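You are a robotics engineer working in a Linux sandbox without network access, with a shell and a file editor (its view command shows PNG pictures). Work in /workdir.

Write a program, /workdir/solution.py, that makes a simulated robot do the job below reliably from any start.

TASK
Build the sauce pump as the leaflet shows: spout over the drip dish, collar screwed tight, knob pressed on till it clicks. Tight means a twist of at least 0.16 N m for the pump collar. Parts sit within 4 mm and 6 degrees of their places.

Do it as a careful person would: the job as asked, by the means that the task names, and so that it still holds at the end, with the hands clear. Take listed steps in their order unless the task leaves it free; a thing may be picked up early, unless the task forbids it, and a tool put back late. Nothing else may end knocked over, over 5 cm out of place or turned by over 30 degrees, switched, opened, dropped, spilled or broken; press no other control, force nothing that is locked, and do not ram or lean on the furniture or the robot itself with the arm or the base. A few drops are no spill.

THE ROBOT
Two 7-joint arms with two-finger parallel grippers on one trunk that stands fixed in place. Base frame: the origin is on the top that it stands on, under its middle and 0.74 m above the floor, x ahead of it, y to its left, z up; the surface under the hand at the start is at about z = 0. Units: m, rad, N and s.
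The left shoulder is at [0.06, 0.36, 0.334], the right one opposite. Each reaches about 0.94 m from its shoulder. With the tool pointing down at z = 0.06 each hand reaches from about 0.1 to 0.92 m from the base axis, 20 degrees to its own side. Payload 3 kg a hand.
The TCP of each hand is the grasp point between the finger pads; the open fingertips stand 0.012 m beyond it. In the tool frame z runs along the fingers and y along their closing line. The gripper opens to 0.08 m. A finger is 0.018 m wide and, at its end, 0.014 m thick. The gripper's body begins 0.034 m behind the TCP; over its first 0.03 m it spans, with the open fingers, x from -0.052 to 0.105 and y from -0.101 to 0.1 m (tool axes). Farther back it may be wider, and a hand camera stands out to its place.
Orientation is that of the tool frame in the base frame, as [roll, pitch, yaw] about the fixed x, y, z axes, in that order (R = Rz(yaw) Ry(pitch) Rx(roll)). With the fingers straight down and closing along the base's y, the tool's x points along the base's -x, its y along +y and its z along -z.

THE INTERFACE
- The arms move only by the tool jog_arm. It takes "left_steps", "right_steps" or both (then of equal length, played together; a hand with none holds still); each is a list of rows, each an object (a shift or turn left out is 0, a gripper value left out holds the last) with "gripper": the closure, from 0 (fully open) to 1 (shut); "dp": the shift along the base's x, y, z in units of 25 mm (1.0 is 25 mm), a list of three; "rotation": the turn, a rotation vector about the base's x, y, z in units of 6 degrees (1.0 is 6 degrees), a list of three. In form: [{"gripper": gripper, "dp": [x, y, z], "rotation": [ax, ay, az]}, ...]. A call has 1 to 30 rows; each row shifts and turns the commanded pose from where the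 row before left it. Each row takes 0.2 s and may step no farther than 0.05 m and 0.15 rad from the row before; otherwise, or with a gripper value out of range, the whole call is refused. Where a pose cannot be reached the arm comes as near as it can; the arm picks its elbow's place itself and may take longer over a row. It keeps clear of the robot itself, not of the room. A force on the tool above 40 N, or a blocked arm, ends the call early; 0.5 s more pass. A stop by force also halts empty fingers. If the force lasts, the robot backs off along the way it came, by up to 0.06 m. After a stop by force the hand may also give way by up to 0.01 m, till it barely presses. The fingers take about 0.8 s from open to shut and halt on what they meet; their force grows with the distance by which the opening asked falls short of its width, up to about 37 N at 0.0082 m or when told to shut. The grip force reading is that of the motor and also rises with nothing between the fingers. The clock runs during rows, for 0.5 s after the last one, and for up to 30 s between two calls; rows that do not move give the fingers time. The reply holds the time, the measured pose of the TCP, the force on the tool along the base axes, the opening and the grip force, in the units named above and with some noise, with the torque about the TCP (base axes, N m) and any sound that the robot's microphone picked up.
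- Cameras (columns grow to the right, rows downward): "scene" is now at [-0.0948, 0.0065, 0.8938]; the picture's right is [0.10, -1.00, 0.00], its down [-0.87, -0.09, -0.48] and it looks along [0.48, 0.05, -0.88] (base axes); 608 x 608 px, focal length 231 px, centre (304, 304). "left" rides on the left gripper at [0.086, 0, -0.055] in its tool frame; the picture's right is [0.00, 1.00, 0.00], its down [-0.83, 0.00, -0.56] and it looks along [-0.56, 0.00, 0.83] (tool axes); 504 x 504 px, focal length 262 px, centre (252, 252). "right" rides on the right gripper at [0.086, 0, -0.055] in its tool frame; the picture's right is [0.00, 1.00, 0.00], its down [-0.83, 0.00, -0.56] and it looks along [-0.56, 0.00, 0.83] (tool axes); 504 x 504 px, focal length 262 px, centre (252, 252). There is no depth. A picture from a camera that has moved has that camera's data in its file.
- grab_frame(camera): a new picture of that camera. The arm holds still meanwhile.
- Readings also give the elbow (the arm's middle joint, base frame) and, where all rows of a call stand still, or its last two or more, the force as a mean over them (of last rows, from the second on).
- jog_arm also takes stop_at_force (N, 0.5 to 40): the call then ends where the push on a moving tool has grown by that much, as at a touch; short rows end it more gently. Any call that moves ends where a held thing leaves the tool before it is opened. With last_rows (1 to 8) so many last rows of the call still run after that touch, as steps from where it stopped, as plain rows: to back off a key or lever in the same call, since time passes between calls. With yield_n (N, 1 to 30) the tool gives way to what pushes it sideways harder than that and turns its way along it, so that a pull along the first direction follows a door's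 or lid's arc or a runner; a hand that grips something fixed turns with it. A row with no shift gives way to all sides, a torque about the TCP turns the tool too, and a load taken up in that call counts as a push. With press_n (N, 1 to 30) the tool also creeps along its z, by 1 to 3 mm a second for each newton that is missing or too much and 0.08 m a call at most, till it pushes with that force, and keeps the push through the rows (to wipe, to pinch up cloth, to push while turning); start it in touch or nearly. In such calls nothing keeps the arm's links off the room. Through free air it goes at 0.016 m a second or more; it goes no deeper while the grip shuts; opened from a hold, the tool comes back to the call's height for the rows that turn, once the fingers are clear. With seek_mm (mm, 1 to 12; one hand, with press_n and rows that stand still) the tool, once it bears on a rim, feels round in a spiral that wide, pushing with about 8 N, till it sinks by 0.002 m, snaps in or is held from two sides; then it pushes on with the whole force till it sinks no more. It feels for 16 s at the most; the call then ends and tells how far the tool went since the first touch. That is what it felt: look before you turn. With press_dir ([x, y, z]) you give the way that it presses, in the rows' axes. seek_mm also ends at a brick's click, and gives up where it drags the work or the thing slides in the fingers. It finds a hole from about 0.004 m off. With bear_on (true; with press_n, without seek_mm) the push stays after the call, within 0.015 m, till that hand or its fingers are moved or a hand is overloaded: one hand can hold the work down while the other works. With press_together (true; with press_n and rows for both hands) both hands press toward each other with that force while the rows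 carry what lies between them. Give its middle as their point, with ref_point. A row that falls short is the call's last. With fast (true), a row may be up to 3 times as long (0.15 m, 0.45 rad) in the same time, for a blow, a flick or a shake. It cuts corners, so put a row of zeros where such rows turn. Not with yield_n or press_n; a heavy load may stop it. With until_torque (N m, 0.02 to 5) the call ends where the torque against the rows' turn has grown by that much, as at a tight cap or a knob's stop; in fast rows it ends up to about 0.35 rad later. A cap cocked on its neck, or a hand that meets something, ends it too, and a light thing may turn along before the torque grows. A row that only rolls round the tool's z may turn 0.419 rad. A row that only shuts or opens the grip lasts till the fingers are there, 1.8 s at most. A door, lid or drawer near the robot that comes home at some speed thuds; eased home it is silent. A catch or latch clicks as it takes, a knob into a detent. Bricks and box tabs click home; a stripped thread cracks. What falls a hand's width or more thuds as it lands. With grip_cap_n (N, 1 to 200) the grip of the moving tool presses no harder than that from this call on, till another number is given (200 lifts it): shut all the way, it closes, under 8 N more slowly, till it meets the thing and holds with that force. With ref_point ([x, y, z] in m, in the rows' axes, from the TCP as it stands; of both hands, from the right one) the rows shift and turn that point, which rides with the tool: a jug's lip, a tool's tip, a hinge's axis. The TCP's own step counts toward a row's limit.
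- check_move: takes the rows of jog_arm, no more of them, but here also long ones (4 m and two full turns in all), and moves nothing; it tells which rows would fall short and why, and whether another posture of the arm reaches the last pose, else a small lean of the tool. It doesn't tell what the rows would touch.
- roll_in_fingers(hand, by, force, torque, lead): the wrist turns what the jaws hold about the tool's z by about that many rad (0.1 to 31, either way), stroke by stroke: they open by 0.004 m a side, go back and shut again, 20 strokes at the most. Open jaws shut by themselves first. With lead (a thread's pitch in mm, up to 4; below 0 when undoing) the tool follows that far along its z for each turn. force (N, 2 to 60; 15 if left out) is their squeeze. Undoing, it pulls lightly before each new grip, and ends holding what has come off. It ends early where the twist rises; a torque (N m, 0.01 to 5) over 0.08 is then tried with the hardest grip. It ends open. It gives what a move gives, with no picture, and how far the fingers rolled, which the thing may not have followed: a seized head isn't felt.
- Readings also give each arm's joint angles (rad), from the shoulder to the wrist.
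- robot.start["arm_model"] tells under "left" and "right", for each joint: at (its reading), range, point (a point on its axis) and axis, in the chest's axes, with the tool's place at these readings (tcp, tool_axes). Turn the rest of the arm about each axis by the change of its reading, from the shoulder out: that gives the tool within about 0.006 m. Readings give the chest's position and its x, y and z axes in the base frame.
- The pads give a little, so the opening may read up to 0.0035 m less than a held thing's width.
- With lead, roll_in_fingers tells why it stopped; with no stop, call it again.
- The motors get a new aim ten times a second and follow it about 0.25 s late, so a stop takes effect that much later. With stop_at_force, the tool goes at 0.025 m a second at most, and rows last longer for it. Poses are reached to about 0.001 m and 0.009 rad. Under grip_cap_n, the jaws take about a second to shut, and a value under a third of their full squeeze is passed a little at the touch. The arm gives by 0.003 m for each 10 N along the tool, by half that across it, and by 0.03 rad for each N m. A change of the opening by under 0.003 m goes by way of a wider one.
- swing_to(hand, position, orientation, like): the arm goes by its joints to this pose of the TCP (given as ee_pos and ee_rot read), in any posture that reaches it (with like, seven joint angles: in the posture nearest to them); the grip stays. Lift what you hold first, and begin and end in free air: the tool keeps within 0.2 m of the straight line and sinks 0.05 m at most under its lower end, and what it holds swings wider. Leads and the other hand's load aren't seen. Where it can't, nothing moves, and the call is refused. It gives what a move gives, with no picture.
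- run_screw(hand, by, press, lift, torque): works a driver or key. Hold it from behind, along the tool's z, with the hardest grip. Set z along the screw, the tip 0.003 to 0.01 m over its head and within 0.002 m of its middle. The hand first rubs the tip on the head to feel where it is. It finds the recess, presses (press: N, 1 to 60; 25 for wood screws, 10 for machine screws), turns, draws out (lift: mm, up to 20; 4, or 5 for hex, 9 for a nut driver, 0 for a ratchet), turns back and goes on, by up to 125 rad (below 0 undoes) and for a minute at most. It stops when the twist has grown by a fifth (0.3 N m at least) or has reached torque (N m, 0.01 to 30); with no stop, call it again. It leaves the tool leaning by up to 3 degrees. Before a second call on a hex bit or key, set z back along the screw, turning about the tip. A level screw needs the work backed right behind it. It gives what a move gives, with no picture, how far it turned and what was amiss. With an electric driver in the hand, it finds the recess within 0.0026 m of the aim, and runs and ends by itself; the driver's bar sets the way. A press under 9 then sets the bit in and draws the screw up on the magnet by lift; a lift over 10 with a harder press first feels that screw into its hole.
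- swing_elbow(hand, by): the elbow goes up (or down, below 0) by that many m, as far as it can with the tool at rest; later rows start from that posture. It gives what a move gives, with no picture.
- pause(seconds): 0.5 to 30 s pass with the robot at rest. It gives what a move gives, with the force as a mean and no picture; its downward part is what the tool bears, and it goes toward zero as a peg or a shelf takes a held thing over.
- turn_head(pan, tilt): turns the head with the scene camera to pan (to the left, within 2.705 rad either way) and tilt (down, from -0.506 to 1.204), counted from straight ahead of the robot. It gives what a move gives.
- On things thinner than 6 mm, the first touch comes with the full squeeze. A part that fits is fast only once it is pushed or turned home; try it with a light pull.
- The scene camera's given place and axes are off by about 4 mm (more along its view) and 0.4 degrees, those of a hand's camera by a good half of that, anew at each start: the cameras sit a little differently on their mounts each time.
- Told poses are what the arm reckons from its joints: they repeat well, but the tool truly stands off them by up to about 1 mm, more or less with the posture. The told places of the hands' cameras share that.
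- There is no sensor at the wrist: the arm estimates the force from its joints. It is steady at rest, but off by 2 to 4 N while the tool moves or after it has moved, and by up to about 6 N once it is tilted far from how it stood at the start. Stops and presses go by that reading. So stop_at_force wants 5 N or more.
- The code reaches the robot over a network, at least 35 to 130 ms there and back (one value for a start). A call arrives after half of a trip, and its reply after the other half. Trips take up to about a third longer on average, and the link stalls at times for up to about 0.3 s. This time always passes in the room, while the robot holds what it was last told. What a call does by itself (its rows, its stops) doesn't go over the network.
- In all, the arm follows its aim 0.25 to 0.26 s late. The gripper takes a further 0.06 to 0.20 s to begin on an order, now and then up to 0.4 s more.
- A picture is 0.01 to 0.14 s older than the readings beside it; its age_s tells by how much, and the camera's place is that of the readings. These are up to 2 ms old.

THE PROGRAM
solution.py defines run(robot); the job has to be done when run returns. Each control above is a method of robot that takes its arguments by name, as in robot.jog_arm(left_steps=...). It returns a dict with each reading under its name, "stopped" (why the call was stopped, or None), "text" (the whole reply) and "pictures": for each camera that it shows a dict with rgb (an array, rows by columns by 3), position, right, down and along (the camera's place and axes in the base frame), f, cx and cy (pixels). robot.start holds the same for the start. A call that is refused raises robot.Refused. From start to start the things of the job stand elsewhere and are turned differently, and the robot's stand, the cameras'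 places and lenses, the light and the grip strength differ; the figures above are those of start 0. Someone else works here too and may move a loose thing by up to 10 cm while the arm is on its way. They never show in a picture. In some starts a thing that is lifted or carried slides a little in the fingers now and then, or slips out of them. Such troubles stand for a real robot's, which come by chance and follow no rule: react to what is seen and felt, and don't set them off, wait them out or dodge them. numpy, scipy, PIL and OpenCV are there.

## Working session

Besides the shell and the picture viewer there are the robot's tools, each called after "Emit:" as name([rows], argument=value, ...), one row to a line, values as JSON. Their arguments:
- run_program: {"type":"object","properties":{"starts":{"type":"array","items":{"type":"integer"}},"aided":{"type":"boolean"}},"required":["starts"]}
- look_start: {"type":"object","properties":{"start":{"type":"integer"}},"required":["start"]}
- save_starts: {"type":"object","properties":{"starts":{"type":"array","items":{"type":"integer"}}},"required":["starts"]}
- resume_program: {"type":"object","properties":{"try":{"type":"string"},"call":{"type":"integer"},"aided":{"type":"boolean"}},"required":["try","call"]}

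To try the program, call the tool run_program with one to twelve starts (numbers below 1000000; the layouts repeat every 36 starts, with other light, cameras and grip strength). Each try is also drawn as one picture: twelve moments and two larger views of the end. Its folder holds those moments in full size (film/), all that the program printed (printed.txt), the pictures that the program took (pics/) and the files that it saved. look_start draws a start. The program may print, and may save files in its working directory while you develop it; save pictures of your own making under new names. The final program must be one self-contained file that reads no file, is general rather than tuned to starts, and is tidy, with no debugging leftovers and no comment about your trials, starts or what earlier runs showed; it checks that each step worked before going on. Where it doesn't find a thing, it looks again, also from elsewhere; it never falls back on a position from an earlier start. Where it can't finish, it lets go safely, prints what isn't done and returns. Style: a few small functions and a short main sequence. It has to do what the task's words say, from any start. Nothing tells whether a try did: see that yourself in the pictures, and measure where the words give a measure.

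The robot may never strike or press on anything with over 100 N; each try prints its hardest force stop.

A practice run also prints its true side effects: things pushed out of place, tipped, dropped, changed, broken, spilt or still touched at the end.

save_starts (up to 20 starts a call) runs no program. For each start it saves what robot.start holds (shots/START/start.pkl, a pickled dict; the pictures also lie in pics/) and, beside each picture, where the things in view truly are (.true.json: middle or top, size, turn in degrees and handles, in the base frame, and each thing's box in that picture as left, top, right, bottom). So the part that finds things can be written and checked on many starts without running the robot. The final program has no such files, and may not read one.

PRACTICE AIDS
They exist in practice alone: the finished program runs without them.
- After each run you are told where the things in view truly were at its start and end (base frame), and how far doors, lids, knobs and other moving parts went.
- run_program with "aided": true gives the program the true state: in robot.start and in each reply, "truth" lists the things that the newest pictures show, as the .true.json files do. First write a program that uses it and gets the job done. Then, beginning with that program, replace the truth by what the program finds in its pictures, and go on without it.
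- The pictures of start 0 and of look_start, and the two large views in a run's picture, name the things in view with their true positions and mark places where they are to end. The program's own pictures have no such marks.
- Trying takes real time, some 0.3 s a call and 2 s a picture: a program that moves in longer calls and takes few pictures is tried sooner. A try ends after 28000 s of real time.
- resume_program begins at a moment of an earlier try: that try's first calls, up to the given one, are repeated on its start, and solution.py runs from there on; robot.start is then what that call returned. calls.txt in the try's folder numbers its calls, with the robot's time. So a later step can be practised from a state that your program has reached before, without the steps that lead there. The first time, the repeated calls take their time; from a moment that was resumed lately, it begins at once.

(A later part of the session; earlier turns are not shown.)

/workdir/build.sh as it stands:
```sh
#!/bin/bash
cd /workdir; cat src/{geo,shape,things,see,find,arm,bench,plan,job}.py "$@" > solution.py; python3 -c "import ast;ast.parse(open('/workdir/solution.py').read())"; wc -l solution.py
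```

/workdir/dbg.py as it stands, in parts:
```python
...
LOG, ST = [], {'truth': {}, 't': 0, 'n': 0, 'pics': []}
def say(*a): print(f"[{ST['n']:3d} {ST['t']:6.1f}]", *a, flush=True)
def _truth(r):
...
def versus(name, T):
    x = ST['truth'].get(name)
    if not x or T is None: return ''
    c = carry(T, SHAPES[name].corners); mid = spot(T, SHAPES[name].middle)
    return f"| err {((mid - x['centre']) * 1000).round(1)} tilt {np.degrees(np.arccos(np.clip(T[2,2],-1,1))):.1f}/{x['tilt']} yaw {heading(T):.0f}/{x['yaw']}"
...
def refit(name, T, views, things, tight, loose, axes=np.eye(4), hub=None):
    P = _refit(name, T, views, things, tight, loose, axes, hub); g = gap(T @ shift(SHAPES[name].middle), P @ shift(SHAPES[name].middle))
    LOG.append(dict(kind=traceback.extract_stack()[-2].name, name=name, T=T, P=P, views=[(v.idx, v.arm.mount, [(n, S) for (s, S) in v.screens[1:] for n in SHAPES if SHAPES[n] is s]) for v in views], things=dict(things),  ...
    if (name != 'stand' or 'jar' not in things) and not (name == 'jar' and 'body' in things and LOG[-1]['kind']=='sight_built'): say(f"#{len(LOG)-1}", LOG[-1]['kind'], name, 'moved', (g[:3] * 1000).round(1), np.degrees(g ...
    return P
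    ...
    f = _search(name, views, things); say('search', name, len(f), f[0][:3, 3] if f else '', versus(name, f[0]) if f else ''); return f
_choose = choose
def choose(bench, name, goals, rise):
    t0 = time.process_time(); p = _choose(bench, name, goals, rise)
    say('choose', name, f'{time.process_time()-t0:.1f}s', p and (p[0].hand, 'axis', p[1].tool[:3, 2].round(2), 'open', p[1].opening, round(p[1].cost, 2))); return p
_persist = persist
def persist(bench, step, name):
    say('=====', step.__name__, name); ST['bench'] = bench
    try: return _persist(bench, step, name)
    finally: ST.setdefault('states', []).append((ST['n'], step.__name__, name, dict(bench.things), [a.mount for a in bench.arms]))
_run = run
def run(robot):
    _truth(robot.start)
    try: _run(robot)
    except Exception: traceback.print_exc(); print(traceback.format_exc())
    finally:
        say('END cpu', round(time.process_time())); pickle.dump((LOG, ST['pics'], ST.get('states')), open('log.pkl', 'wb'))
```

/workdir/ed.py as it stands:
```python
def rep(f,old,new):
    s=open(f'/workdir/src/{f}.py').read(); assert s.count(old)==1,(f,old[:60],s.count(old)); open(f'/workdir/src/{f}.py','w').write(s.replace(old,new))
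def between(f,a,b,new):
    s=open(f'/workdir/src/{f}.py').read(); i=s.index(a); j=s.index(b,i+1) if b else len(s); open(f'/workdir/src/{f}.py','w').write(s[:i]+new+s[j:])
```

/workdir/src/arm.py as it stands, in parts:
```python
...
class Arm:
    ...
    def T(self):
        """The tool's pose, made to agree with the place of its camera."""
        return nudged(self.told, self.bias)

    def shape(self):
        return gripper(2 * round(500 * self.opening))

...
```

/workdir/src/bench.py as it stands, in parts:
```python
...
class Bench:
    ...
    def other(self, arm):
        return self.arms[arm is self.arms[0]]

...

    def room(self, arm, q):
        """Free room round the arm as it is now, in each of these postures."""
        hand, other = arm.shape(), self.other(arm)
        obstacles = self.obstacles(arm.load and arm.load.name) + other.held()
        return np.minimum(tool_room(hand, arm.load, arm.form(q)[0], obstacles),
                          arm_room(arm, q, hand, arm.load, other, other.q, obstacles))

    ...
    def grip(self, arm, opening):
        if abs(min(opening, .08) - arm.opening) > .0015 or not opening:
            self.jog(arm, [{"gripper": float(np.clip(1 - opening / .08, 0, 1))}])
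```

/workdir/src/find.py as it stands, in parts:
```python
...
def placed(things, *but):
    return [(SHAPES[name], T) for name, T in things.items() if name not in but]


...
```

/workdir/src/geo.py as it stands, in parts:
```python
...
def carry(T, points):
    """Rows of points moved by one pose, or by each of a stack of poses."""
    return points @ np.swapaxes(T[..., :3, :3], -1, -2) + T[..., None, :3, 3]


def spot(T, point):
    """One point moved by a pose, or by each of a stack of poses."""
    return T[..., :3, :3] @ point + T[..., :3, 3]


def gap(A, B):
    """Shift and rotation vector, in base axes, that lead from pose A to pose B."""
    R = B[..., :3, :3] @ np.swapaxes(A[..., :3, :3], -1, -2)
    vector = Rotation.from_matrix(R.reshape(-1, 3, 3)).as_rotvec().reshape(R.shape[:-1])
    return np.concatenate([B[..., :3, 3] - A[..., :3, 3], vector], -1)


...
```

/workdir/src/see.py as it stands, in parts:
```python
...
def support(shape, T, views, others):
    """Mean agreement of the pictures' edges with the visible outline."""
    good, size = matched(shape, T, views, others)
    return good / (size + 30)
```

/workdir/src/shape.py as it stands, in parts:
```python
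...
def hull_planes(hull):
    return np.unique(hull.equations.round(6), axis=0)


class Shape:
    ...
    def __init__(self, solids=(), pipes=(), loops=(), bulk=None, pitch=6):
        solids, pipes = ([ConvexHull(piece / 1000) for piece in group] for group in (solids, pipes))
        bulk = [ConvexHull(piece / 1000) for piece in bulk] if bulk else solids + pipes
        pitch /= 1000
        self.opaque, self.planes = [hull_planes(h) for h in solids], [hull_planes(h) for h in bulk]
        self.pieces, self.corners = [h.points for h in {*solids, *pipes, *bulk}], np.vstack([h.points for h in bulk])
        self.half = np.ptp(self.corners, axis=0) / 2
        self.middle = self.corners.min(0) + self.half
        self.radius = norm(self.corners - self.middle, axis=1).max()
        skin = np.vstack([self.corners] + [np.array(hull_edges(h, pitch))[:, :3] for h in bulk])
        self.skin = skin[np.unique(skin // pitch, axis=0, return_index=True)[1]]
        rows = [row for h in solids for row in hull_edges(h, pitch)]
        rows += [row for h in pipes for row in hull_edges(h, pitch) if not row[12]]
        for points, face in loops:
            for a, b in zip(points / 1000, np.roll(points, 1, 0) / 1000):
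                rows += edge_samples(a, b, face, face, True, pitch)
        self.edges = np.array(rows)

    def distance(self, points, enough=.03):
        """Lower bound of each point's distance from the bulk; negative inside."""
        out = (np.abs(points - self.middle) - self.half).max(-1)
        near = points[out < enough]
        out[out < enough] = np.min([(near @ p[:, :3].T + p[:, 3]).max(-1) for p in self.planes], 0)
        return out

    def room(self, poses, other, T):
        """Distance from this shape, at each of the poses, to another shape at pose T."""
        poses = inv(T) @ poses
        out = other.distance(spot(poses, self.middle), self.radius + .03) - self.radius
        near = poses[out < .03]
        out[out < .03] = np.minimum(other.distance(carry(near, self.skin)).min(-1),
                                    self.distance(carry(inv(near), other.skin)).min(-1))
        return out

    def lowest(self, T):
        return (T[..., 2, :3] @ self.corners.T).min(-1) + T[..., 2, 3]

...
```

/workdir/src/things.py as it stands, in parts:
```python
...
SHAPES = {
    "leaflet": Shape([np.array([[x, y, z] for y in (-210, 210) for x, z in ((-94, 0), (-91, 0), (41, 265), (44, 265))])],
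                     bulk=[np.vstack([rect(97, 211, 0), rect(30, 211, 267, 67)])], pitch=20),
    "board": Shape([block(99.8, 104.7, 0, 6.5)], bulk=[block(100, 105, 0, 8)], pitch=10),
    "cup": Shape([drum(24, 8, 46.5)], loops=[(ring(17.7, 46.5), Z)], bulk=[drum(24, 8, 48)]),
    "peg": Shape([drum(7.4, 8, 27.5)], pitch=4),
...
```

```bash
cd /workdir && free -m; cat /sys/fs/cgroup/memory.max 2>/dev/null; python3 - <<'E'
from ed import *
between('shape','    def room(self, poses, other, T):','    def lowest','''    def room(self, poses, other, T):
        """Distance from this shape, at each of the poses, to another shape at pose T."""
        local = np.float32(inv(T) @ poses).reshape(-1, 4, 4)
        out = other.distance(spot(local, self.middle), self.radius + .03) - self.radius
        near = np.flatnonzero(out < .03)
        for part in (near[i:i + 40] for i in range(0, len(near), 40)):
            out[part] = np.minimum(other.distance(carry(local[part], self.skin)).min(-1),
                                   self.distance(carry(inv(local[part]), other.skin)).min(-1))
        return out.reshape(poses.shape[:-2])

''')
between('shape','    def distance(self','    def room(self','''    def distance(self, points, enough=.03):
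        """Lower bound of each point's distance from the bulk; negative inside."""
        rows = np.ascontiguousarray(points.reshape(-1, 3).T, np.float32)
        out = (np.abs(rows - np.float32(self.middle[:, None])) - np.float32(self.half[:, None])).max(0)
        near = rows[:, out < enough]
        out[out < enough] = np.min([(p[:, :3] @ near + p[:, 3:]).max(0) for p in self.planes], 0)
        return out.reshape(points.shape[:-1])

''')
rep('shape','return np.unique(hull.equations.round(6), axis=0)','return np.unique(np.float32(hull.equations.round(6)), axis=0)')
rep('shape','self.skin = skin[np.unique(skin // pitch, axis=0, return_index=True)[1]]','self.skin = np.float32(skin[np.unique(skin // pitch, axis=0, return_index=True)[1]])')
s=open('dbg.py').read()
i=s.index('_choose = choose'); j=s.index('_persist = persist')
s=s[:i]+'''_choose = choose
def choose(bench, name, jitter):
    t0 = time.process_time(); p = _choose(bench, name, jitter)
    say('choose', name, f'{time.process_time()-t0:.1f}s', p and (p[0].hand, 'axis', p[1].tool[:3, 2].round(2), 'open', p[1].opening, 'final' if p[1].grip.final else 'PASS', round(float(p[1].cost), 2))); return p
_sb = sight_built
def sight_built(bench, name, views):
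    P = _sb(bench, name, views); T = bench.things[name]
    LOG.append(dict(kind='sight_built', name=name, T=T, P=P, views=[(v.idx, v.arm.mount, [(n, S) for (s, S) in v.screens[1:] for n in SHAPES if SHAPES[n] is s]) for v in views], things=dict(bench.things)))
    say(f"#{len(LOG)-1}", 'sight_built', name, 'moved', (gap(T, P)[:3] * 1000).round(1), f"sup {support(SHAPES[name], P, views, placed(bench.things, name)):.2f}", versus(name, P)); return P
'''+s[j:]
s=s.replace("""    if (name != 'stand' or 'jar' not in things) and not (name == 'jar' and 'body' in things and LOG[-1]['kind']=='sight_built'): say(""","    say(")
s=s.replace("def say(*a): print(f\"[{ST['n']:3d} {ST['t']:6.1f}]\", *a, flush=True)","""_print, FULL = print, open('full.txt', 'w')
def say(*a): _print(f"[{ST['n']:3d} {ST['t']:6.1f}]", *a, file=FULL, flush=True)
def print(*a): say(*a); _print(f"[{ST['n']:3d} {ST['t']:6.1f}]", *a, flush=True)""")
s=s.replace("say('END cpu', round(time.process_time()))","import resource; print('END cpu', round(time.process_time()), 'MB', resource.getrusage(0).ru_maxrss // 1000)")
s=s.replace("except Exception: traceback.print_exc(); print(traceback.format_exc())","except Exception: print(traceback.format_exc())")
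open('dbg.py','w').write(s)
E
sed -i 's#printed.txt#full.txt#' lg; /usr/bin/time -v python3 ev2.py 29 2>&1 | grep -E "^29|Maxim" & /usr/bin/time -v python3 ev2.py 31 33 35 2>&1 | grep -E "^3|Maxim"; wait; ./build.sh dbg.py
```

```text
               total        used        free      shared  buff/cache   available
Mem:            3984         316        3694          13         193        3668
Swap:              0           0           0
1448 solution.py
```

```bash
cd /workdir && echo 'import resource; print("MB",resource.getrusage(0).ru_maxrss//1000)' >> ev2.py; sed -i 's/^import resource; print("MB"/if sys.argv[1:] and "ev2" in sys.argv[0]: import resource; print("MB"/' ev2.py; python3 ev2.py 29 14 & python3 ev2.py 31 33 35; wait
```

```text
31 12s ja:l30 c1.5>30+1.0 s3 | bo:l33j c3.7 PASS z41 th107 lean0 r0 c0.5>0+0.6 s7 | ba:r15 c1.0>15+0.4 s5 | sp:r3 c0.5>0+0.4 s3 | pl:r0 c0.5>0+0.4 s3 | co:l24 c1.2>-30+0.9 s5 | kn:r1 c0.6>0+0.3 s3
29 14s ja:r45 c1.8>-45+0.5 s4 | bo:r3 c0.6 PASS z85 th90 lean0 l15 c0.6>15+1.0 s8 | ba: TROUBLE NOGRASP | sp:l31 c1.0>-30+0.8 s6 | pl:l15 c0.6>-15+1.1 s2 | co:l30 c1.4>-30+0.8 s3 | kn:l16 c0.7>15+0.7 s2
33 10s ja:r1 c0.6>0+0.5 s3 | bo:r7 c0.7 PASS z85 th90 lean0 l0 c0.5>0+0.5 s6 | ba:l15 c1.0>15+0.3 s2 | sp:l6 c0.6>0+0.4 s2 | pl:l30 c0.9>-30+0.4 s3 | co:l1 c0.6>0+0.5 s3 | kn:l16 c0.7>-15+0.4 s2
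14 12s ja:l45 c1.8>-45+0.5 s3 | bo: TROUBLE NOGRASP | ba:r0 c0.8>0+0.3 s3 | sp:l15 c0.7>15+0.6 s3 | pl:l7 c0.6 PASS z7 th90 lean0 r0 c0.5>0+0.3 s5 | co:r1 c0.6>0+0.3 s4 | kn:l11 c0.6>15+0.5 s4
MB 308
35 9s ja:r15 c0.7>-15+0.9 s2 | bo:r3 c1.6 PASS z60 th90 lean0 l15 c0.6>-15+1.0 s8 | ba:l15 c1.0>15+0.5 s3 | sp:l29 c0.9>-30+0.6 s4 | pl:l15 c0.6>15+0.5 s4 | co:l30 c1.5>-30+0.6 s6 | kn:l15 c0.7>-15+0.7 s3
MB 288
```

Emit:
run_program(starts=[2,3], aided=true)

```text
start 2: the program ran to its end; ended at 329 s after 178 calls; force stops 0; side effects: none; picture: runs/022_start2/film.png
truly, at the start (base frame, m): pump stand middle [0.324, 0.063, 0.05], turned -83.0 degrees; sauce jar middle [0.44, 0.37, 0.066], turned -75.0 degrees; pump body middle [0.269, 0.247, 0.033], turned 94.0 degrees; pump spring middle [0.172, -0.22, 0.038], turned 169.0 degrees; pump plunger middle [0.324, -0.094, 0.06], turned 18.0 degrees; pump collar middle [0.395, -0.088, 0.017], turned -151.0 degrees; pump knob middle [0.496, -0.22, 0.015], turned 60.0 degrees; pump leaflet middle [0.603, 0.04, 0.133], turned -94.0 degrees; pump jar board middle [0.347, 0.288, 0.024], turned -92.0 degrees; press base middle [0.432, -0.49, 0.051], turned -90.0 degrees; pump parts board middle [0.332, -0.17, 0.014], turned -90.0 degrees
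truly, at the end (base frame, m): pump stand middle [0.324, 0.063, 0.05], turned -83.0 degrees; sauce jar middle [0.353, 0.066, 0.073], turned -83.0 degrees; pump body middle [0.333, 0.064, 0.097], turned -83.0 degrees; pump plunger middle [0.353, 0.067, 0.162], turned 75.0 degrees; pump collar middle [0.398, -0.095, 0.017], turned -156.0 degrees; pump knob middle [0.496, -0.22, 0.015], turned 60.0 degrees; pump parts board middle [0.332, -0.17, 0.014], turned -90.0 degrees; pump leaflet middle [0.603, 0.04, 0.133], turned -94.0 degrees; pump jar board middle [0.347, 0.288, 0.024], turned -92.0 degrees; press base middle [0.432, -0.49, 0.051], turned -90.0 degrees
nded pose is now the measured one.
[178  329.1] Traceback (most recent call last):
  File "solution.py", line 1359, in persist
    return step(bench, name)
  File "solution.py", line 1272, in install
    arm = pick(bench, name)
  File "solution.py", line 1142, in pick
    move(bench, arm, shift(Z * (SEATS[name].stages[0][1] / 1000 - T[2, 3] if seated else .06)) @ arm.T, 25)
    ~~~~^^^^^^^^^^^^^^^^^^^^^^^^^^^^^^^^^^^^^^^^^^^^^^^^^^^^^^^^^^^^^^^^^^^^^^^^^^^^^^^^^^^^^^^^^^^^^^^^^^^
  File "solution.py", line 1094, in move
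    raise Trouble(f"the {arm.hand} hand {'was ' + stopped if stopped else 'fell short'}")
<run_path>.Trouble: the left hand was stopped in row 3 (left hand): the held thing left the tool; the commanded pose is now the measured one

During handling of the above exception, another exception occurred:

Traceback (most recent call last):
  File "solution.py", line 1445, in run
    try: _run(robot)
         ~~~~^^^^^^^
  File "solution.py", line 1377, in run
    persist(bench, *steps[0])
    ~~~~~~~^^^^^^^^^^^^^^^^^^
  File "solution.py", line 1440, in persist
    try: return _persist(bench, step, name)
                ~~~~~~~~^^^^^^^^^^^^^^^^^^^
  File "solution.py", line 1362, in persist
    recover(bench)
    ~~~~~~~^^^^^^^
  File "solution.py", line 1347, in recover
    put_back(bench, arm)
    ~~~~~~~~^^^^^^^^^^^^
  File "solution.py", line 1169, in put_back
    upright = shift(place + Z * floor_height(bench.things, place)) @ spin(Z, ROUND)
                                ~~~~~~~~~~~~^^^^^^^^^^^^^^^^^^^^^
  File "solution.py", line 473, in floor_height
    return .008 * np.any([np.zeros(len(places), bool)] + on, 0)
                  ~~~~~~^^^^^^^^^^^^^^^^^^^^^^^^^^^^^^^^^^^^^^^
ValueError: setting an array element with a sequence. The requested array has an inhomogeneous shape after 1 dimensions. The detected shape was (3,) + inhomogeneous part.

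[178  329.1] END cpu 49 MB 536

start 3: the program ran to its end; ended at 512 s after 274 calls; force stops 0; side effects: none; picture: runs/022_start3/film.png
truly, at the start (base frame, m): pump stand middle [0.242, 0.005, 0.05], turned -105.0 degrees; sauce jar middle [0.234, 0.213, 0.066], turned 167.0 degrees; pump body middle [0.429, 0.086, 0.025], turned 171.0 degrees; valve ball middle [0.336, -0.329, 0.016], turned 81.0 degrees; pump spring middle [0.414, -0.049, 0.038], turned -135.0 degrees; pump plunger middle [0.345, -0.228, 0.06], turned -99.0 degrees; pump collar middle [0.167, -0.167, 0.009], turned 76.0 degrees; pump knob middle [0.421, -0.139, 0.023], turned 25.0 degrees; pump leaflet middle [0.592, 0.01, 0.133], turned -90.0 degrees; pump parts board middle [0.342, -0.226, 0.014], turned -92.0 degrees; pump jar board middle [0.332, 0.24, 0.024], turned -90.0 degrees; press base middle [0.432, -0.54, 0.051], turned -90.0 degrees
truly, at the end (base frame, m): pump stand middle [0.242, 0.005, 0.05], turned -105.0 degrees; sauce jar middle [0.272, -0.003, 0.073], turned -107.0 degrees; pump body middle [0.252, 0.002, 0.097], turned -107.0 degrees; pump collar middle [0.272, -0.004, 0.163], turned -105.0 degrees; pump knob middle [0.272, -0.004, 0.217], turned -27.0 degrees
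[274  512.2] END cpu 54 MB 524
```

```bash
cd /workdir && ls && wc -l src/*.py && cat build.sh dbg.py lg
```

```text
P.json
build.sh
cal.pkl
dbg.py
dev.py
dev2.py
diag.py
dims.py
e1.py
e2.py
e3.py
e4.py
e5.py
e5a.py
ed.py
ev1.py
ev2.py
ev_a.txt
ev_all.txt
ev_b.txt
evall.sh
exp.py
fits
hx.py
hx2.py
hx3.py
lg
lib0.py
meas.py
model7.py
models_p.py
mont.py
old
pics
rf.py
rl.py
runs
shots
show.py
solution.py
src
start0
t1.py
t10.py
t11.py
t2.py
t3.py
t4.py
t5.py
t6.py
t7.py
t8.py
t9.py
tab.py
v
  107 src/arm.py
  142 src/bench.py
  217 src/find.py
   78 src/geo.py
  389 src/job.py
   37 src/kin0.py
  116 src/plan.py
  147 src/see.py
  130 src/shape.py
   55 src/things.py
 1418 total
#!/bin/bash
cd /workdir; cat src/{geo,shape,things,see,find,arm,bench,plan,job}.py "$@" > solution.py; python3 -c "import ast;ast.parse(open('/workdir/solution.py').read())"; wc -l solution.py


# ================================================================ DEV ONLY
import pickle, time, traceback
np.set_printoptions(precision=4, suppress=True, linewidth=160)
NAMES = {'pump stand':'stand','sauce jar':'jar','pump body':'body','valve ball':'ball','pump spring':'spring','pump plunger':'plunger','pump collar':'collar','pump knob':'knob','pump leaflet':'leaflet','press base':'press'}
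LOG, ST = [], {'truth': {}, 't': 0, 'n': 0, 'pics': []}
_print, FULL = print, open('full.txt', 'w')
def say(*a): _print(f"[{ST['n']:3d} {ST['t']:6.1f}]", *a, file=FULL, flush=True)
def print(*a): say(*a); _print(f"[{ST['n']:3d} {ST['t']:6.1f}]", *a, flush=True)
def _truth(r):
    if r.get('truth'):
        ST['truth'] = {NAMES.get(x['name'], x['name']): x for x in r['truth']}
_call = Bench.call
def call(self, control, **k):
    ST['n'] += 1
    r = _call(self, control, **k); ST['t'] = r.get('t', ST['t'])
    rows = k.get('left_steps') or k.get('right_steps') or []
    d = np.sum([x.get('dp', [0, 0, 0]) for x in rows], 0) * 25 if rows else ''
    hand = 'L' if 'left_steps' in k or k.get('hand') == 'left' else 'R'; a = self.arms[hand == 'R']
    opts = {x: y for x, y in k.items() if 'steps' not in x and x not in ('position', 'orientation', 'like', 'hand')}
    heard = [l for l in r['text'].splitlines() if l.startswith('heard')]
    say('   ', hand, control, len(rows) or '', np.round(d, 1) if rows else '', rows[0].get('gripper', '') if rows else '', opts or '', '->', (a.T[:3, 3] * 1000).round(1), f'w{a.opening*1000:.1f}', 'F', np.round(r[a.hand + '_ft_force'], 1), r['stopped'] or '', heard or '')
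    return r
Bench.call = call
def look(self, arm):
    ST['n'] += 1
    r = self.robot.grab_frame(camera=arm.hand); _truth(r); p = r['pictures'][arm.hand]
    view = View(p, arm); arm.bias = gap(arm.told, view.tool); view.idx = len(ST['pics'])
    ST['pics'].append(dict({k: v for k, v in p.items() if k != 'rgb'}, png=cv2.imencode('.png', p['rgb'])[1], hand=arm.hand, opening=arm.opening, truth=ST['truth'], told=arm.told, call=ST['n']))
    return view
Bench.look = look
def versus(name, T):
    x = ST['truth'].get(name)
    if not x or T is None: return ''
    c = carry(T, SHAPES[name].corners); mid = spot(T, SHAPES[name].middle)
    return f"| err {((mid - x['centre']) * 1000).round(1)} tilt {np.degrees(np.arccos(np.clip(T[2,2],-1,1))):.1f}/{x['tilt']} yaw {heading(T):.0f}/{x['yaw']}"
_refit = refit
def refit(name, T, views, things, tight, loose, axes=np.eye(4), hub=None):
    P = _refit(name, T, views, things, tight, loose, axes, hub); g = gap(T @ shift(SHAPES[name].middle), P @ shift(SHAPES[name].middle))
    LOG.append(dict(kind=traceback.extract_stack()[-2].name, name=name, T=T, P=P, views=[(v.idx, v.arm.mount, [(n, S) for (s, S) in v.screens[1:] for n in SHAPES if SHAPES[n] is s]) for v in views], things=dict(things), tight=tight, loose=loose, axes=axes, hub=hub))
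    say(f"#{len(LOG)-1}", LOG[-1]['kind'], name, 'moved', (g[:3] * 1000).round(1), np.degrees(g[3:]).round(1), f"sup {support(SHAPES[name], P, telling(name, views), placed(things, name)):.2f} " + (f"rat {rating(name, P, views, things):.2f}" if LOG[-1]['kind']=='sight' else ''), versus(name, P))
    return P
_search = search
def search(name, views, things):
    f = _search(name, views, things); say('search', name, len(f), f[0][:3, 3] if f else '', versus(name, f[0]) if f else ''); return f
_choose = choose
def choose(bench, name, jitter):
    t0 = time.process_time(); p = _choose(bench, name, jitter)
    say('choose', name, f'{time.process_time()-t0:.1f}s', p and (p[0].hand, 'axis', p[1].tool[:3, 2].round(2), 'open', p[1].opening, 'final' if p[1].grip.final else 'PASS', round(float(p[1].cost), 2))); return p
_sb = sight_built
def sight_built(bench, name, views):
    P = _sb(bench, name, views); T = bench.things[name]
    LOG.append(dict(kind='sight_built', name=name, T=T, P=P, views=[(v.idx, v.arm.mount, [(n, S) for (s, S) in v.screens[1:] for n in SHAPES if SHAPES[n] is s]) for v in views], things=dict(bench.things)))
    say(f"#{len(LOG)-1}", 'sight_built', name, 'moved', (gap(T, P)[:3] * 1000).round(1), f"sup {support(SHAPES[name], P, views, placed(bench.things, name)):.2f}", versus(name, P)); return P
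_persist = persist
def persist(bench, step, name):
    say('=====', step.__name__, name); ST['bench'] = bench
    try: return _persist(bench, step, name)
    finally: ST.setdefault('states', []).append((ST['n'], step.__name__, name, dict(bench.things), [a.mount for a in bench.arms]))
_run = run
def run(robot):
    _truth(robot.start)
    try: _run(robot)
    except Exception: print(traceback.format_exc())
    finally:
        import resource; print('END cpu', round(time.process_time()), 'MB', resource.getrusage(0).ru_maxrss // 1000); pickle.dump((LOG, ST['pics'], ST.get('states')), open('log.pkl', 'wb'))
#!/bin/bash
# lg run start from to [grep]
sed -e 's/stopped in row \([0-9]*\) ([a-z]* hand): the \([a-z]*\) .*\(now\|got\|one\)/STOP\1 \2/' -e "s/{'\([a-z_]*\)': /{\1 /" -e 's/stop_at_force/saf/; s/grip_cap_n/cap/; s/jog_arm/jog/; s/  */ /g; s/\[ /[/g; s/ \]/]/g; s/\(\.[0-9][0-9][0-9]\)[0-9]*/\1/g; s/\[0 0 0\]//; s/sight_/s_/' runs/*$1_start$2/full.txt | awk -v a=${3:-0} -v b=${4:-9999} '{ if ($0 ~ /^\[[0-9]+ /) n=substr($1,2)+0; if (n>=a && n<=b) print }' | grep -E "${5:-.}" | cut -c1-${W:-190}
```

```bash
cd /workdir && cat src/geo.py src/shape.py src/things.py
```

```text
from collections import Counter, namedtuple
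from copy import copy
from functools import lru_cache
from itertools import accumulate

import cv2
import numpy as np
from numpy.linalg import inv, norm
from scipy.sparse.csgraph import dijkstra
from scipy.spatial import ConvexHull, cKDTree
from scipy.spatial.transform import Rotation

X, Y, Z = np.eye(3)
RANDOM = np.random.default_rng(0)


class Trouble(Exception):
    """A step did not go as it should."""


# ---------------------------------------------------------------- poses

def unit(v):
    return v / (norm(v, axis=-1, keepdims=True) + 1e-12)


def shift(at):
    """4x4 pose, or a stack of them, that only shifts."""
    T = np.tile(np.eye(4), np.shape(at)[:-1] + (1, 1))
    T[..., :3, 3] = at
    return T


def turn(vector):
    """4x4 pose, or a stack of them, that only turns by a rotation vector."""
    T = shift(0 * np.asarray(vector))
    T[..., :3, :3] = Rotation.from_rotvec(np.reshape(vector, (-1, 3))).as_matrix().reshape(T.shape[:-2] + (3, 3))
    return T


def spin(axis, degrees):
    return turn(np.radians(degrees)[..., None] * axis)


def frame(at, axes):
    """Pose from an origin and three nearly square axes."""
    return shift(at) @ turn(Rotation.from_matrix(np.transpose(axes)).as_rotvec())


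def carry(T, points):
    """Rows of points moved by one pose, or by each of a stack of poses."""
    return points @ np.swapaxes(T[..., :3, :3], -1, -2) + T[..., None, :3, 3]


def spot(T, point):
    """One point moved by a pose, or by each of a stack of poses."""
    return T[..., :3, :3] @ point + T[..., :3, 3]


def gap(A, B):
    """Shift and rotation vector, in base axes, that lead from pose A to pose B."""
    R = B[..., :3, :3] @ np.swapaxes(A[..., :3, :3], -1, -2)
    vector = Rotation.from_matrix(R.reshape(-1, 3, 3)).as_rotvec().reshape(R.shape[:-1])
    return np.concatenate([B[..., :3, 3] - A[..., :3, 3], vector], -1)


def heading(T):
    """Turn of a pose's x axis about the upright, in degrees."""
    return np.degrees(np.arctan2(T[1, 0], T[0, 0]))


def nudged(T, step, about=0 * X):
    """Pose T after a shift and a turn in base axes, the turn about one of its own points."""
    hub = spot(T, about)
    return shift(hub + step[..., :3]) @ turn(step[..., 3:]) @ shift(-hub) @ T


DOWN = spin(Y, 180)


# ---------------------------------------------------------------- shapes

def ring(r, z, x=0, y=0, n=28):
    a = np.arange(n) * 2 * np.pi / n
    return np.stack([x + r * np.cos(a), y + r * np.sin(a), np.full(n, z)], 1)


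def rect(a, b, z, x=0, y=0):
    return np.array([[x + a, y + b, z], [x - a, y + b, z], [x - a, y - b, z], [x + a, y - b, z]], float)


def drum(r, z0, z1, x=0, y=0):
    return np.vstack([ring(r, z0, x, y), ring(r, z1, x, y)])


def block(a, b, z0, z1, x=0, y=0):
    return np.vstack([rect(a, b, z0, x, y), rect(a, b, z1, x, y)])


def pipe(r, *joints):
    """Straight round pieces from joint to joint, each joint given as x and z."""
    joints = np.insert(np.array(joints, float), 1, 0, axis=1)
    return [carry(shift(a) @ turn(Y * np.arctan2(way[0], way[2])), drum(r, 0, norm(way))[::2])
            for a, way in zip(joints, np.diff(joints, axis=0))]


def edge_samples(a, b, face, other, sharp, pitch):
    """Rows of point, direction, both face normals, sharpness and length along one edge."""
    length = norm(b - a)
    n = int(length / pitch) + 1
    return [[*(a + (b - a) * (i + .5) / n), *((b - a) / length), *face, *other, sharp, length / n] for i in range(n)]


def hull_edges(hull, pitch):
    rows = []
    for f, k in np.argwhere(hull.neighbors > np.arange(len(hull.neighbors))[:, None]):
        face, other = hull.equations[[f, hull.neighbors[f, k]], :3]
        if face @ other < .9999:
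            rows += edge_samples(*hull.points[np.delete(hull.simplices[f], k)], face, other, face @ other < .75, pitch)
    return rows


def hull_planes(hull):
    return np.unique(np.float32(hull.equations.round(6)), axis=0)


class Shape:
    """A thing's form in mm. The eye meets its convex solids, pipes and loops; the arm meets its bulk."""

    def __init__(self, solids=(), pipes=(), loops=(), bulk=None, pitch=6):
        solids, pipes = ([ConvexHull(piece / 1000) for piece in group] for group in (solids, pipes))
        bulk = [ConvexHull(piece / 1000) for piece in bulk] if bulk else solids + pipes
        pitch /= 1000
        self.opaque, self.planes = [hull_planes(h) for h in solids], [hull_planes(h) for h in bulk]
        self.pieces, self.corners = [h.points for h in {*solids, *pipes, *bulk}], np.vstack([h.points for h in bulk])
        self.half = np.ptp(self.corners, axis=0) / 2
        self.middle = self.corners.min(0) + self.half
        self.radius = norm(self.corners - self.middle, axis=1).max()
        skin = np.vstack([self.corners] + [np.array(hull_edges(h, pitch))[:, :3] for h in bulk])
        self.skin = np.float32(skin[np.unique(skin // pitch, axis=0, return_index=True)[1]])
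        rows = [row for h in solids for row in hull_edges(h, pitch)]
        rows += [row for h in pipes for row in hull_edges(h, pitch) if not row[12]]
        for points, face in loops:
            for a, b in zip(points / 1000, np.roll(points, 1, 0) / 1000):
                rows += edge_samples(a, b, face, face, True, pitch)
        self.edges = np.array(rows)

    def distance(self, points, enough=.03):
        """Lower bound of each point's distance from the bulk; negative inside."""
        rows = np.ascontiguousarray(points.reshape(-1, 3).T, np.float32)
        out = (np.abs(rows - np.float32(self.middle[:, None])) - np.float32(self.half[:, None])).max(0)
        near = rows[:, out < enough]
        out[out < enough] = np.min([(p[:, :3] @ near + p[:, 3:]).max(0) for p in self.planes], 0)
        return out.reshape(points.shape[:-1])

    def room(self, poses, other, T):
        """Distance from this shape, at each of the poses, to another shape at pose T."""
        local = np.float32(inv(T) @ poses).reshape(-1, 4, 4)
        out = other.distance(spot(local, self.middle), self.radius + .03) - self.radius
        near = np.flatnonzero(out < .03)
        for part in (near[i:i + 40] for i in range(0, len(near), 40)):
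            out[part] = np.minimum(other.distance(carry(local[part], self.skin)).min(-1),
                                   self.distance(carry(inv(local[part]), other.skin)).min(-1))
        return out.reshape(poses.shape[:-2])

    def lowest(self, T):
        return (T[..., 2, :3] @ self.corners.T).min(-1) + T[..., 2, 3]

    def hides(self, points, eye):
        """Which points have a solid between them and the eye."""
        hidden = np.zeros(len(points), bool)
        for p in self.opaque:
            near, far = points @ p[:, :3].T + p[:, 3] + .0004, p[:, :3] @ eye + p[:, 3] + .0004
            cut = near / (near - far + 1e-12)
            enter = np.where(near > 0, np.where(far < 0, cut, 2), 0).max(1)
            leave = np.where((near <= 0) & (far > 0), cut, 1).min(1)
            hidden |= enter < leave
        return hidden

    def outline(self, eye):
        """Visible edge points seen from the eye, with each edge's direction and length."""
        e = self.edges
        ray = unit(eye - e[:, :3])
        front, back = (ray * e[:, 6:9]).sum(1) >= 0, (ray * e[:, 9:12]).sum(1) >= 0
        keep = np.flatnonzero(np.where(e[:, 12] > 0, front | back, front != back))
        keep = keep[~self.hides(e[keep, :3], eye)]
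        e, ray = e[keep], ray[keep]
        along = np.where(e[:, 12:13] > 0, e[:, 3:6], unit(np.cross(ray, e[:, 6:9] + e[:, 9:12])))
        return e[:, :3], along, e[:, 13] * norm(np.cross(e[:, 3:6], ray), axis=1)


@lru_cache(None)
def gripper(opening, seen=False):
    """The hand in its tool frame with the fingers that many mm apart, or as much of it as its camera sees."""
    w = opening / 2
    fingers = [piece * [1, side, 1] for side in (1, -1) for piece in (
        block(9, 7, -7, 12, 0, w + 7), np.vstack([rect(9.5, 5, -4, 0, w + 9), block(10.5, 8, -35, -22, 0, w + 19)]))]
    if seen:
        return Shape([piece * [1.12, 1, 1] + Z for piece in fingers] + [block(24, 103, -112, -33)], pitch=99)
    camera = np.vstack([block(5, 8, -97, -87, 30), block(19, 16, -82, -47, 95)])
    return Shape(fingers + [block(21, 103, -112, -34), block(12, 17, -81, -43, -40), camera,
                            block(57, 92, -158, -112, -12), drum(46, -200, -112)[::2]], pitch=8)


TRUNK = Shape([drum(50, 0, 60), block(85, 28, 50, 112, -5), np.vstack([ring(20, 110), ring(50, 900, -40)])[::2]]
              + [piece for y in (360, -360) for piece in (
                  drum(60, 0, 280, 60, y), np.vstack([ring(72, 0, 60, y), rect(85, 97, 0, -10, y), ring(60, 140, 60, y),
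                                                      rect(70, 55, 140, -10, y)]))], pitch=25)


# ---------------------------------------------------------------- the things of the job

def both(piece, axis):
    return [piece, piece * (1 - 2 * axis)]


SHAPES = {
    "leaflet": Shape([np.array([[x, y, z] for y in (-210, 210) for x, z in ((-94, 0), (-91, 0), (41, 265), (44, 265))])],
                     bulk=[np.vstack([rect(97, 211, 0), rect(30, 211, 267, 67)])], pitch=20),
    "board": Shape([block(99.8, 104.7, 0, 6.5)], bulk=[block(100, 105, 0, 8)], pitch=10),
    "cup": Shape([drum(24, 8, 46.5)], loops=[(ring(17.7, 46.5), Z)], bulk=[drum(24, 8, 48)]),
    "peg": Shape([drum(7.4, 8, 27.5)], pitch=4),
    "press": Shape([block(49.2, 119, 0, 17.5), *both(drum(5, 17.5, 102, 0, 100)[::2], Y)],
                   bulk=[block(50, 120, 0, 24), *both(drum(7, 20, 102, 0, 100)[::2], Y)], pitch=10),
    "stand": Shape([block(98.3, 68.4, 0, 13, 29), block(63.2, 32.3, 13, 98.1)],
                   loops=[(rect(61.5, 30.5, 98.1), Z), (ring(28, 17, 97.5), Z)],
                   bulk=[block(100, 70, 0, 18, 29), block(64, 33, 13, 100)], pitch=8),
    "jar": Shape([np.vstack([rect(56.9, 26.4, 0), rect(59.8, 28.9, 114.8)])], loops=[(rect(57, 26, 114.8), Z)],
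                 bulk=[*both(np.vstack([rect(57, 1.5, 0, 0, 25), rect(60, 1.5, 115, 0, 27.5)]), Y),
                       *both(np.vstack([rect(1.5, 26.5, 0, 55.5), rect(1.5, 29, 115, 58.5)]), X)], pitch=7),
    "body": Shape([drum(16.7, 0, 139.5), block(61.9, 29, 103, 106)],
                  pipe(4.8, (52, 106), (52, 122), (58, 128), (92, 128), (98, 122), (98, 110)), [(ring(14.4, 139.5), Z)]),
    "ball": Shape([np.vstack([ring(8 * np.cos(a), 8 + 8 * np.sin(a), n=16) for a in np.linspace(-1.4, 1.4, 9)])]),
    "spring": Shape([drum(12.8, 0, 75)], pitch=4),
    "plunger": Shape([drum(14.2, 0, 14.5), drum(5.6, 14.5, 91), drum(3.5, 91, 103.5)], pitch=4),
    "collar": Shape([drum(23.1, 0, 17.5)], loops=[(ring(6.9, 17.5), Z), (ring(18, 0), -Z)]),
    "knob": Shape([drum(11, 0, 13), np.vstack([ring(11, 13), drum(19, 15.4, 24.2), ring(10, 28.4), ring(3, 29)])],
                  loops=[(ring(5, 0), -Z)]),
}
SHAPES["second board"] = SHAPES["board"]
SHAPES["unseen"] = Shape([block(350, 700, 0, 150, 400), np.vstack([rect(160, 450, 0, 540), rect(110, 450, 275, 590)])], pitch=50)
WIRE = np.array([(11.8 * np.cos(2 * np.pi * t), 11.8 * np.sin(2 * np.pi * t), np.interp(t, [0, 1, 11, 12], [1.2, 3.6, 71.4, 73.8]))
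                 for t in np.linspace(0, 12, 241)]) / 1000  # the middle line of the spring's wire
PARTS = ("jar", "body", "ball", "spring", "plunger", "collar", "knob")
FIXTURES = ("leaflet", "board", "second board", "press", "stand")
BENEATH = ("board", "second board", "cup", "peg")
ALL, HALF, ONE = np.arange(0, 360, 8), np.arange(0, 180, 8), np.zeros(1)
LOOKS = {  # colour, a point of that colour in mm, least score, and the ways it rests: tilt about its x, turns on the table
    "leaflet": ("plain", (-60, 0, 66), .4, [(0, np.arange(-36, 37, 4))]),
    "board": ("blue", (0, 0, 8), .3, [(0, HALF)]),
    "second board": ("blue", (0, 0, 8), .3, [(0, HALF)]),
    "press": ("green", (0, 0, 15), .3, [(0, HALF)]),
    "stand": ("plain", (0, 0, 70), .4, [(0, ALL)]),
    "jar": ("plain", (0, 0, 60), .36, [(0, HALF), (91, ALL)]),
    "body": ("plain", (0, 0, 100), .33, [(0, ALL), (83, ALL), (-83, ALL)]),
    "cup": ("blue", (0, 22, 46), .4, [(0, ONE)]),
    "knob": ("green", (0, 0, 18), .3, [(0, ONE), (180, ONE), (62, ALL[::3]), (90, ALL[::3])]),
    "collar": ("plain", (0, 0, 9), .36, [(0, ONE), (180, ONE), (90, ALL[::2])]),
    "plunger": ("plain", (0, 0, 8), .26, [(0, ONE), (96, ALL), (25, ALL[::3]), (55, ALL[::2])]),
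    "spring": ("striped", (0, 0, 37), .17, [(0, ONE), (90, HALF), (25, ALL[::3]), (55, ALL[::2])]),
    "ball": ("plain", (0, 0, 8), .09, [(0, ONE)]),
    "peg": ("blue", (0, 0, 27), .42, [(0, ONE)]),
}
```

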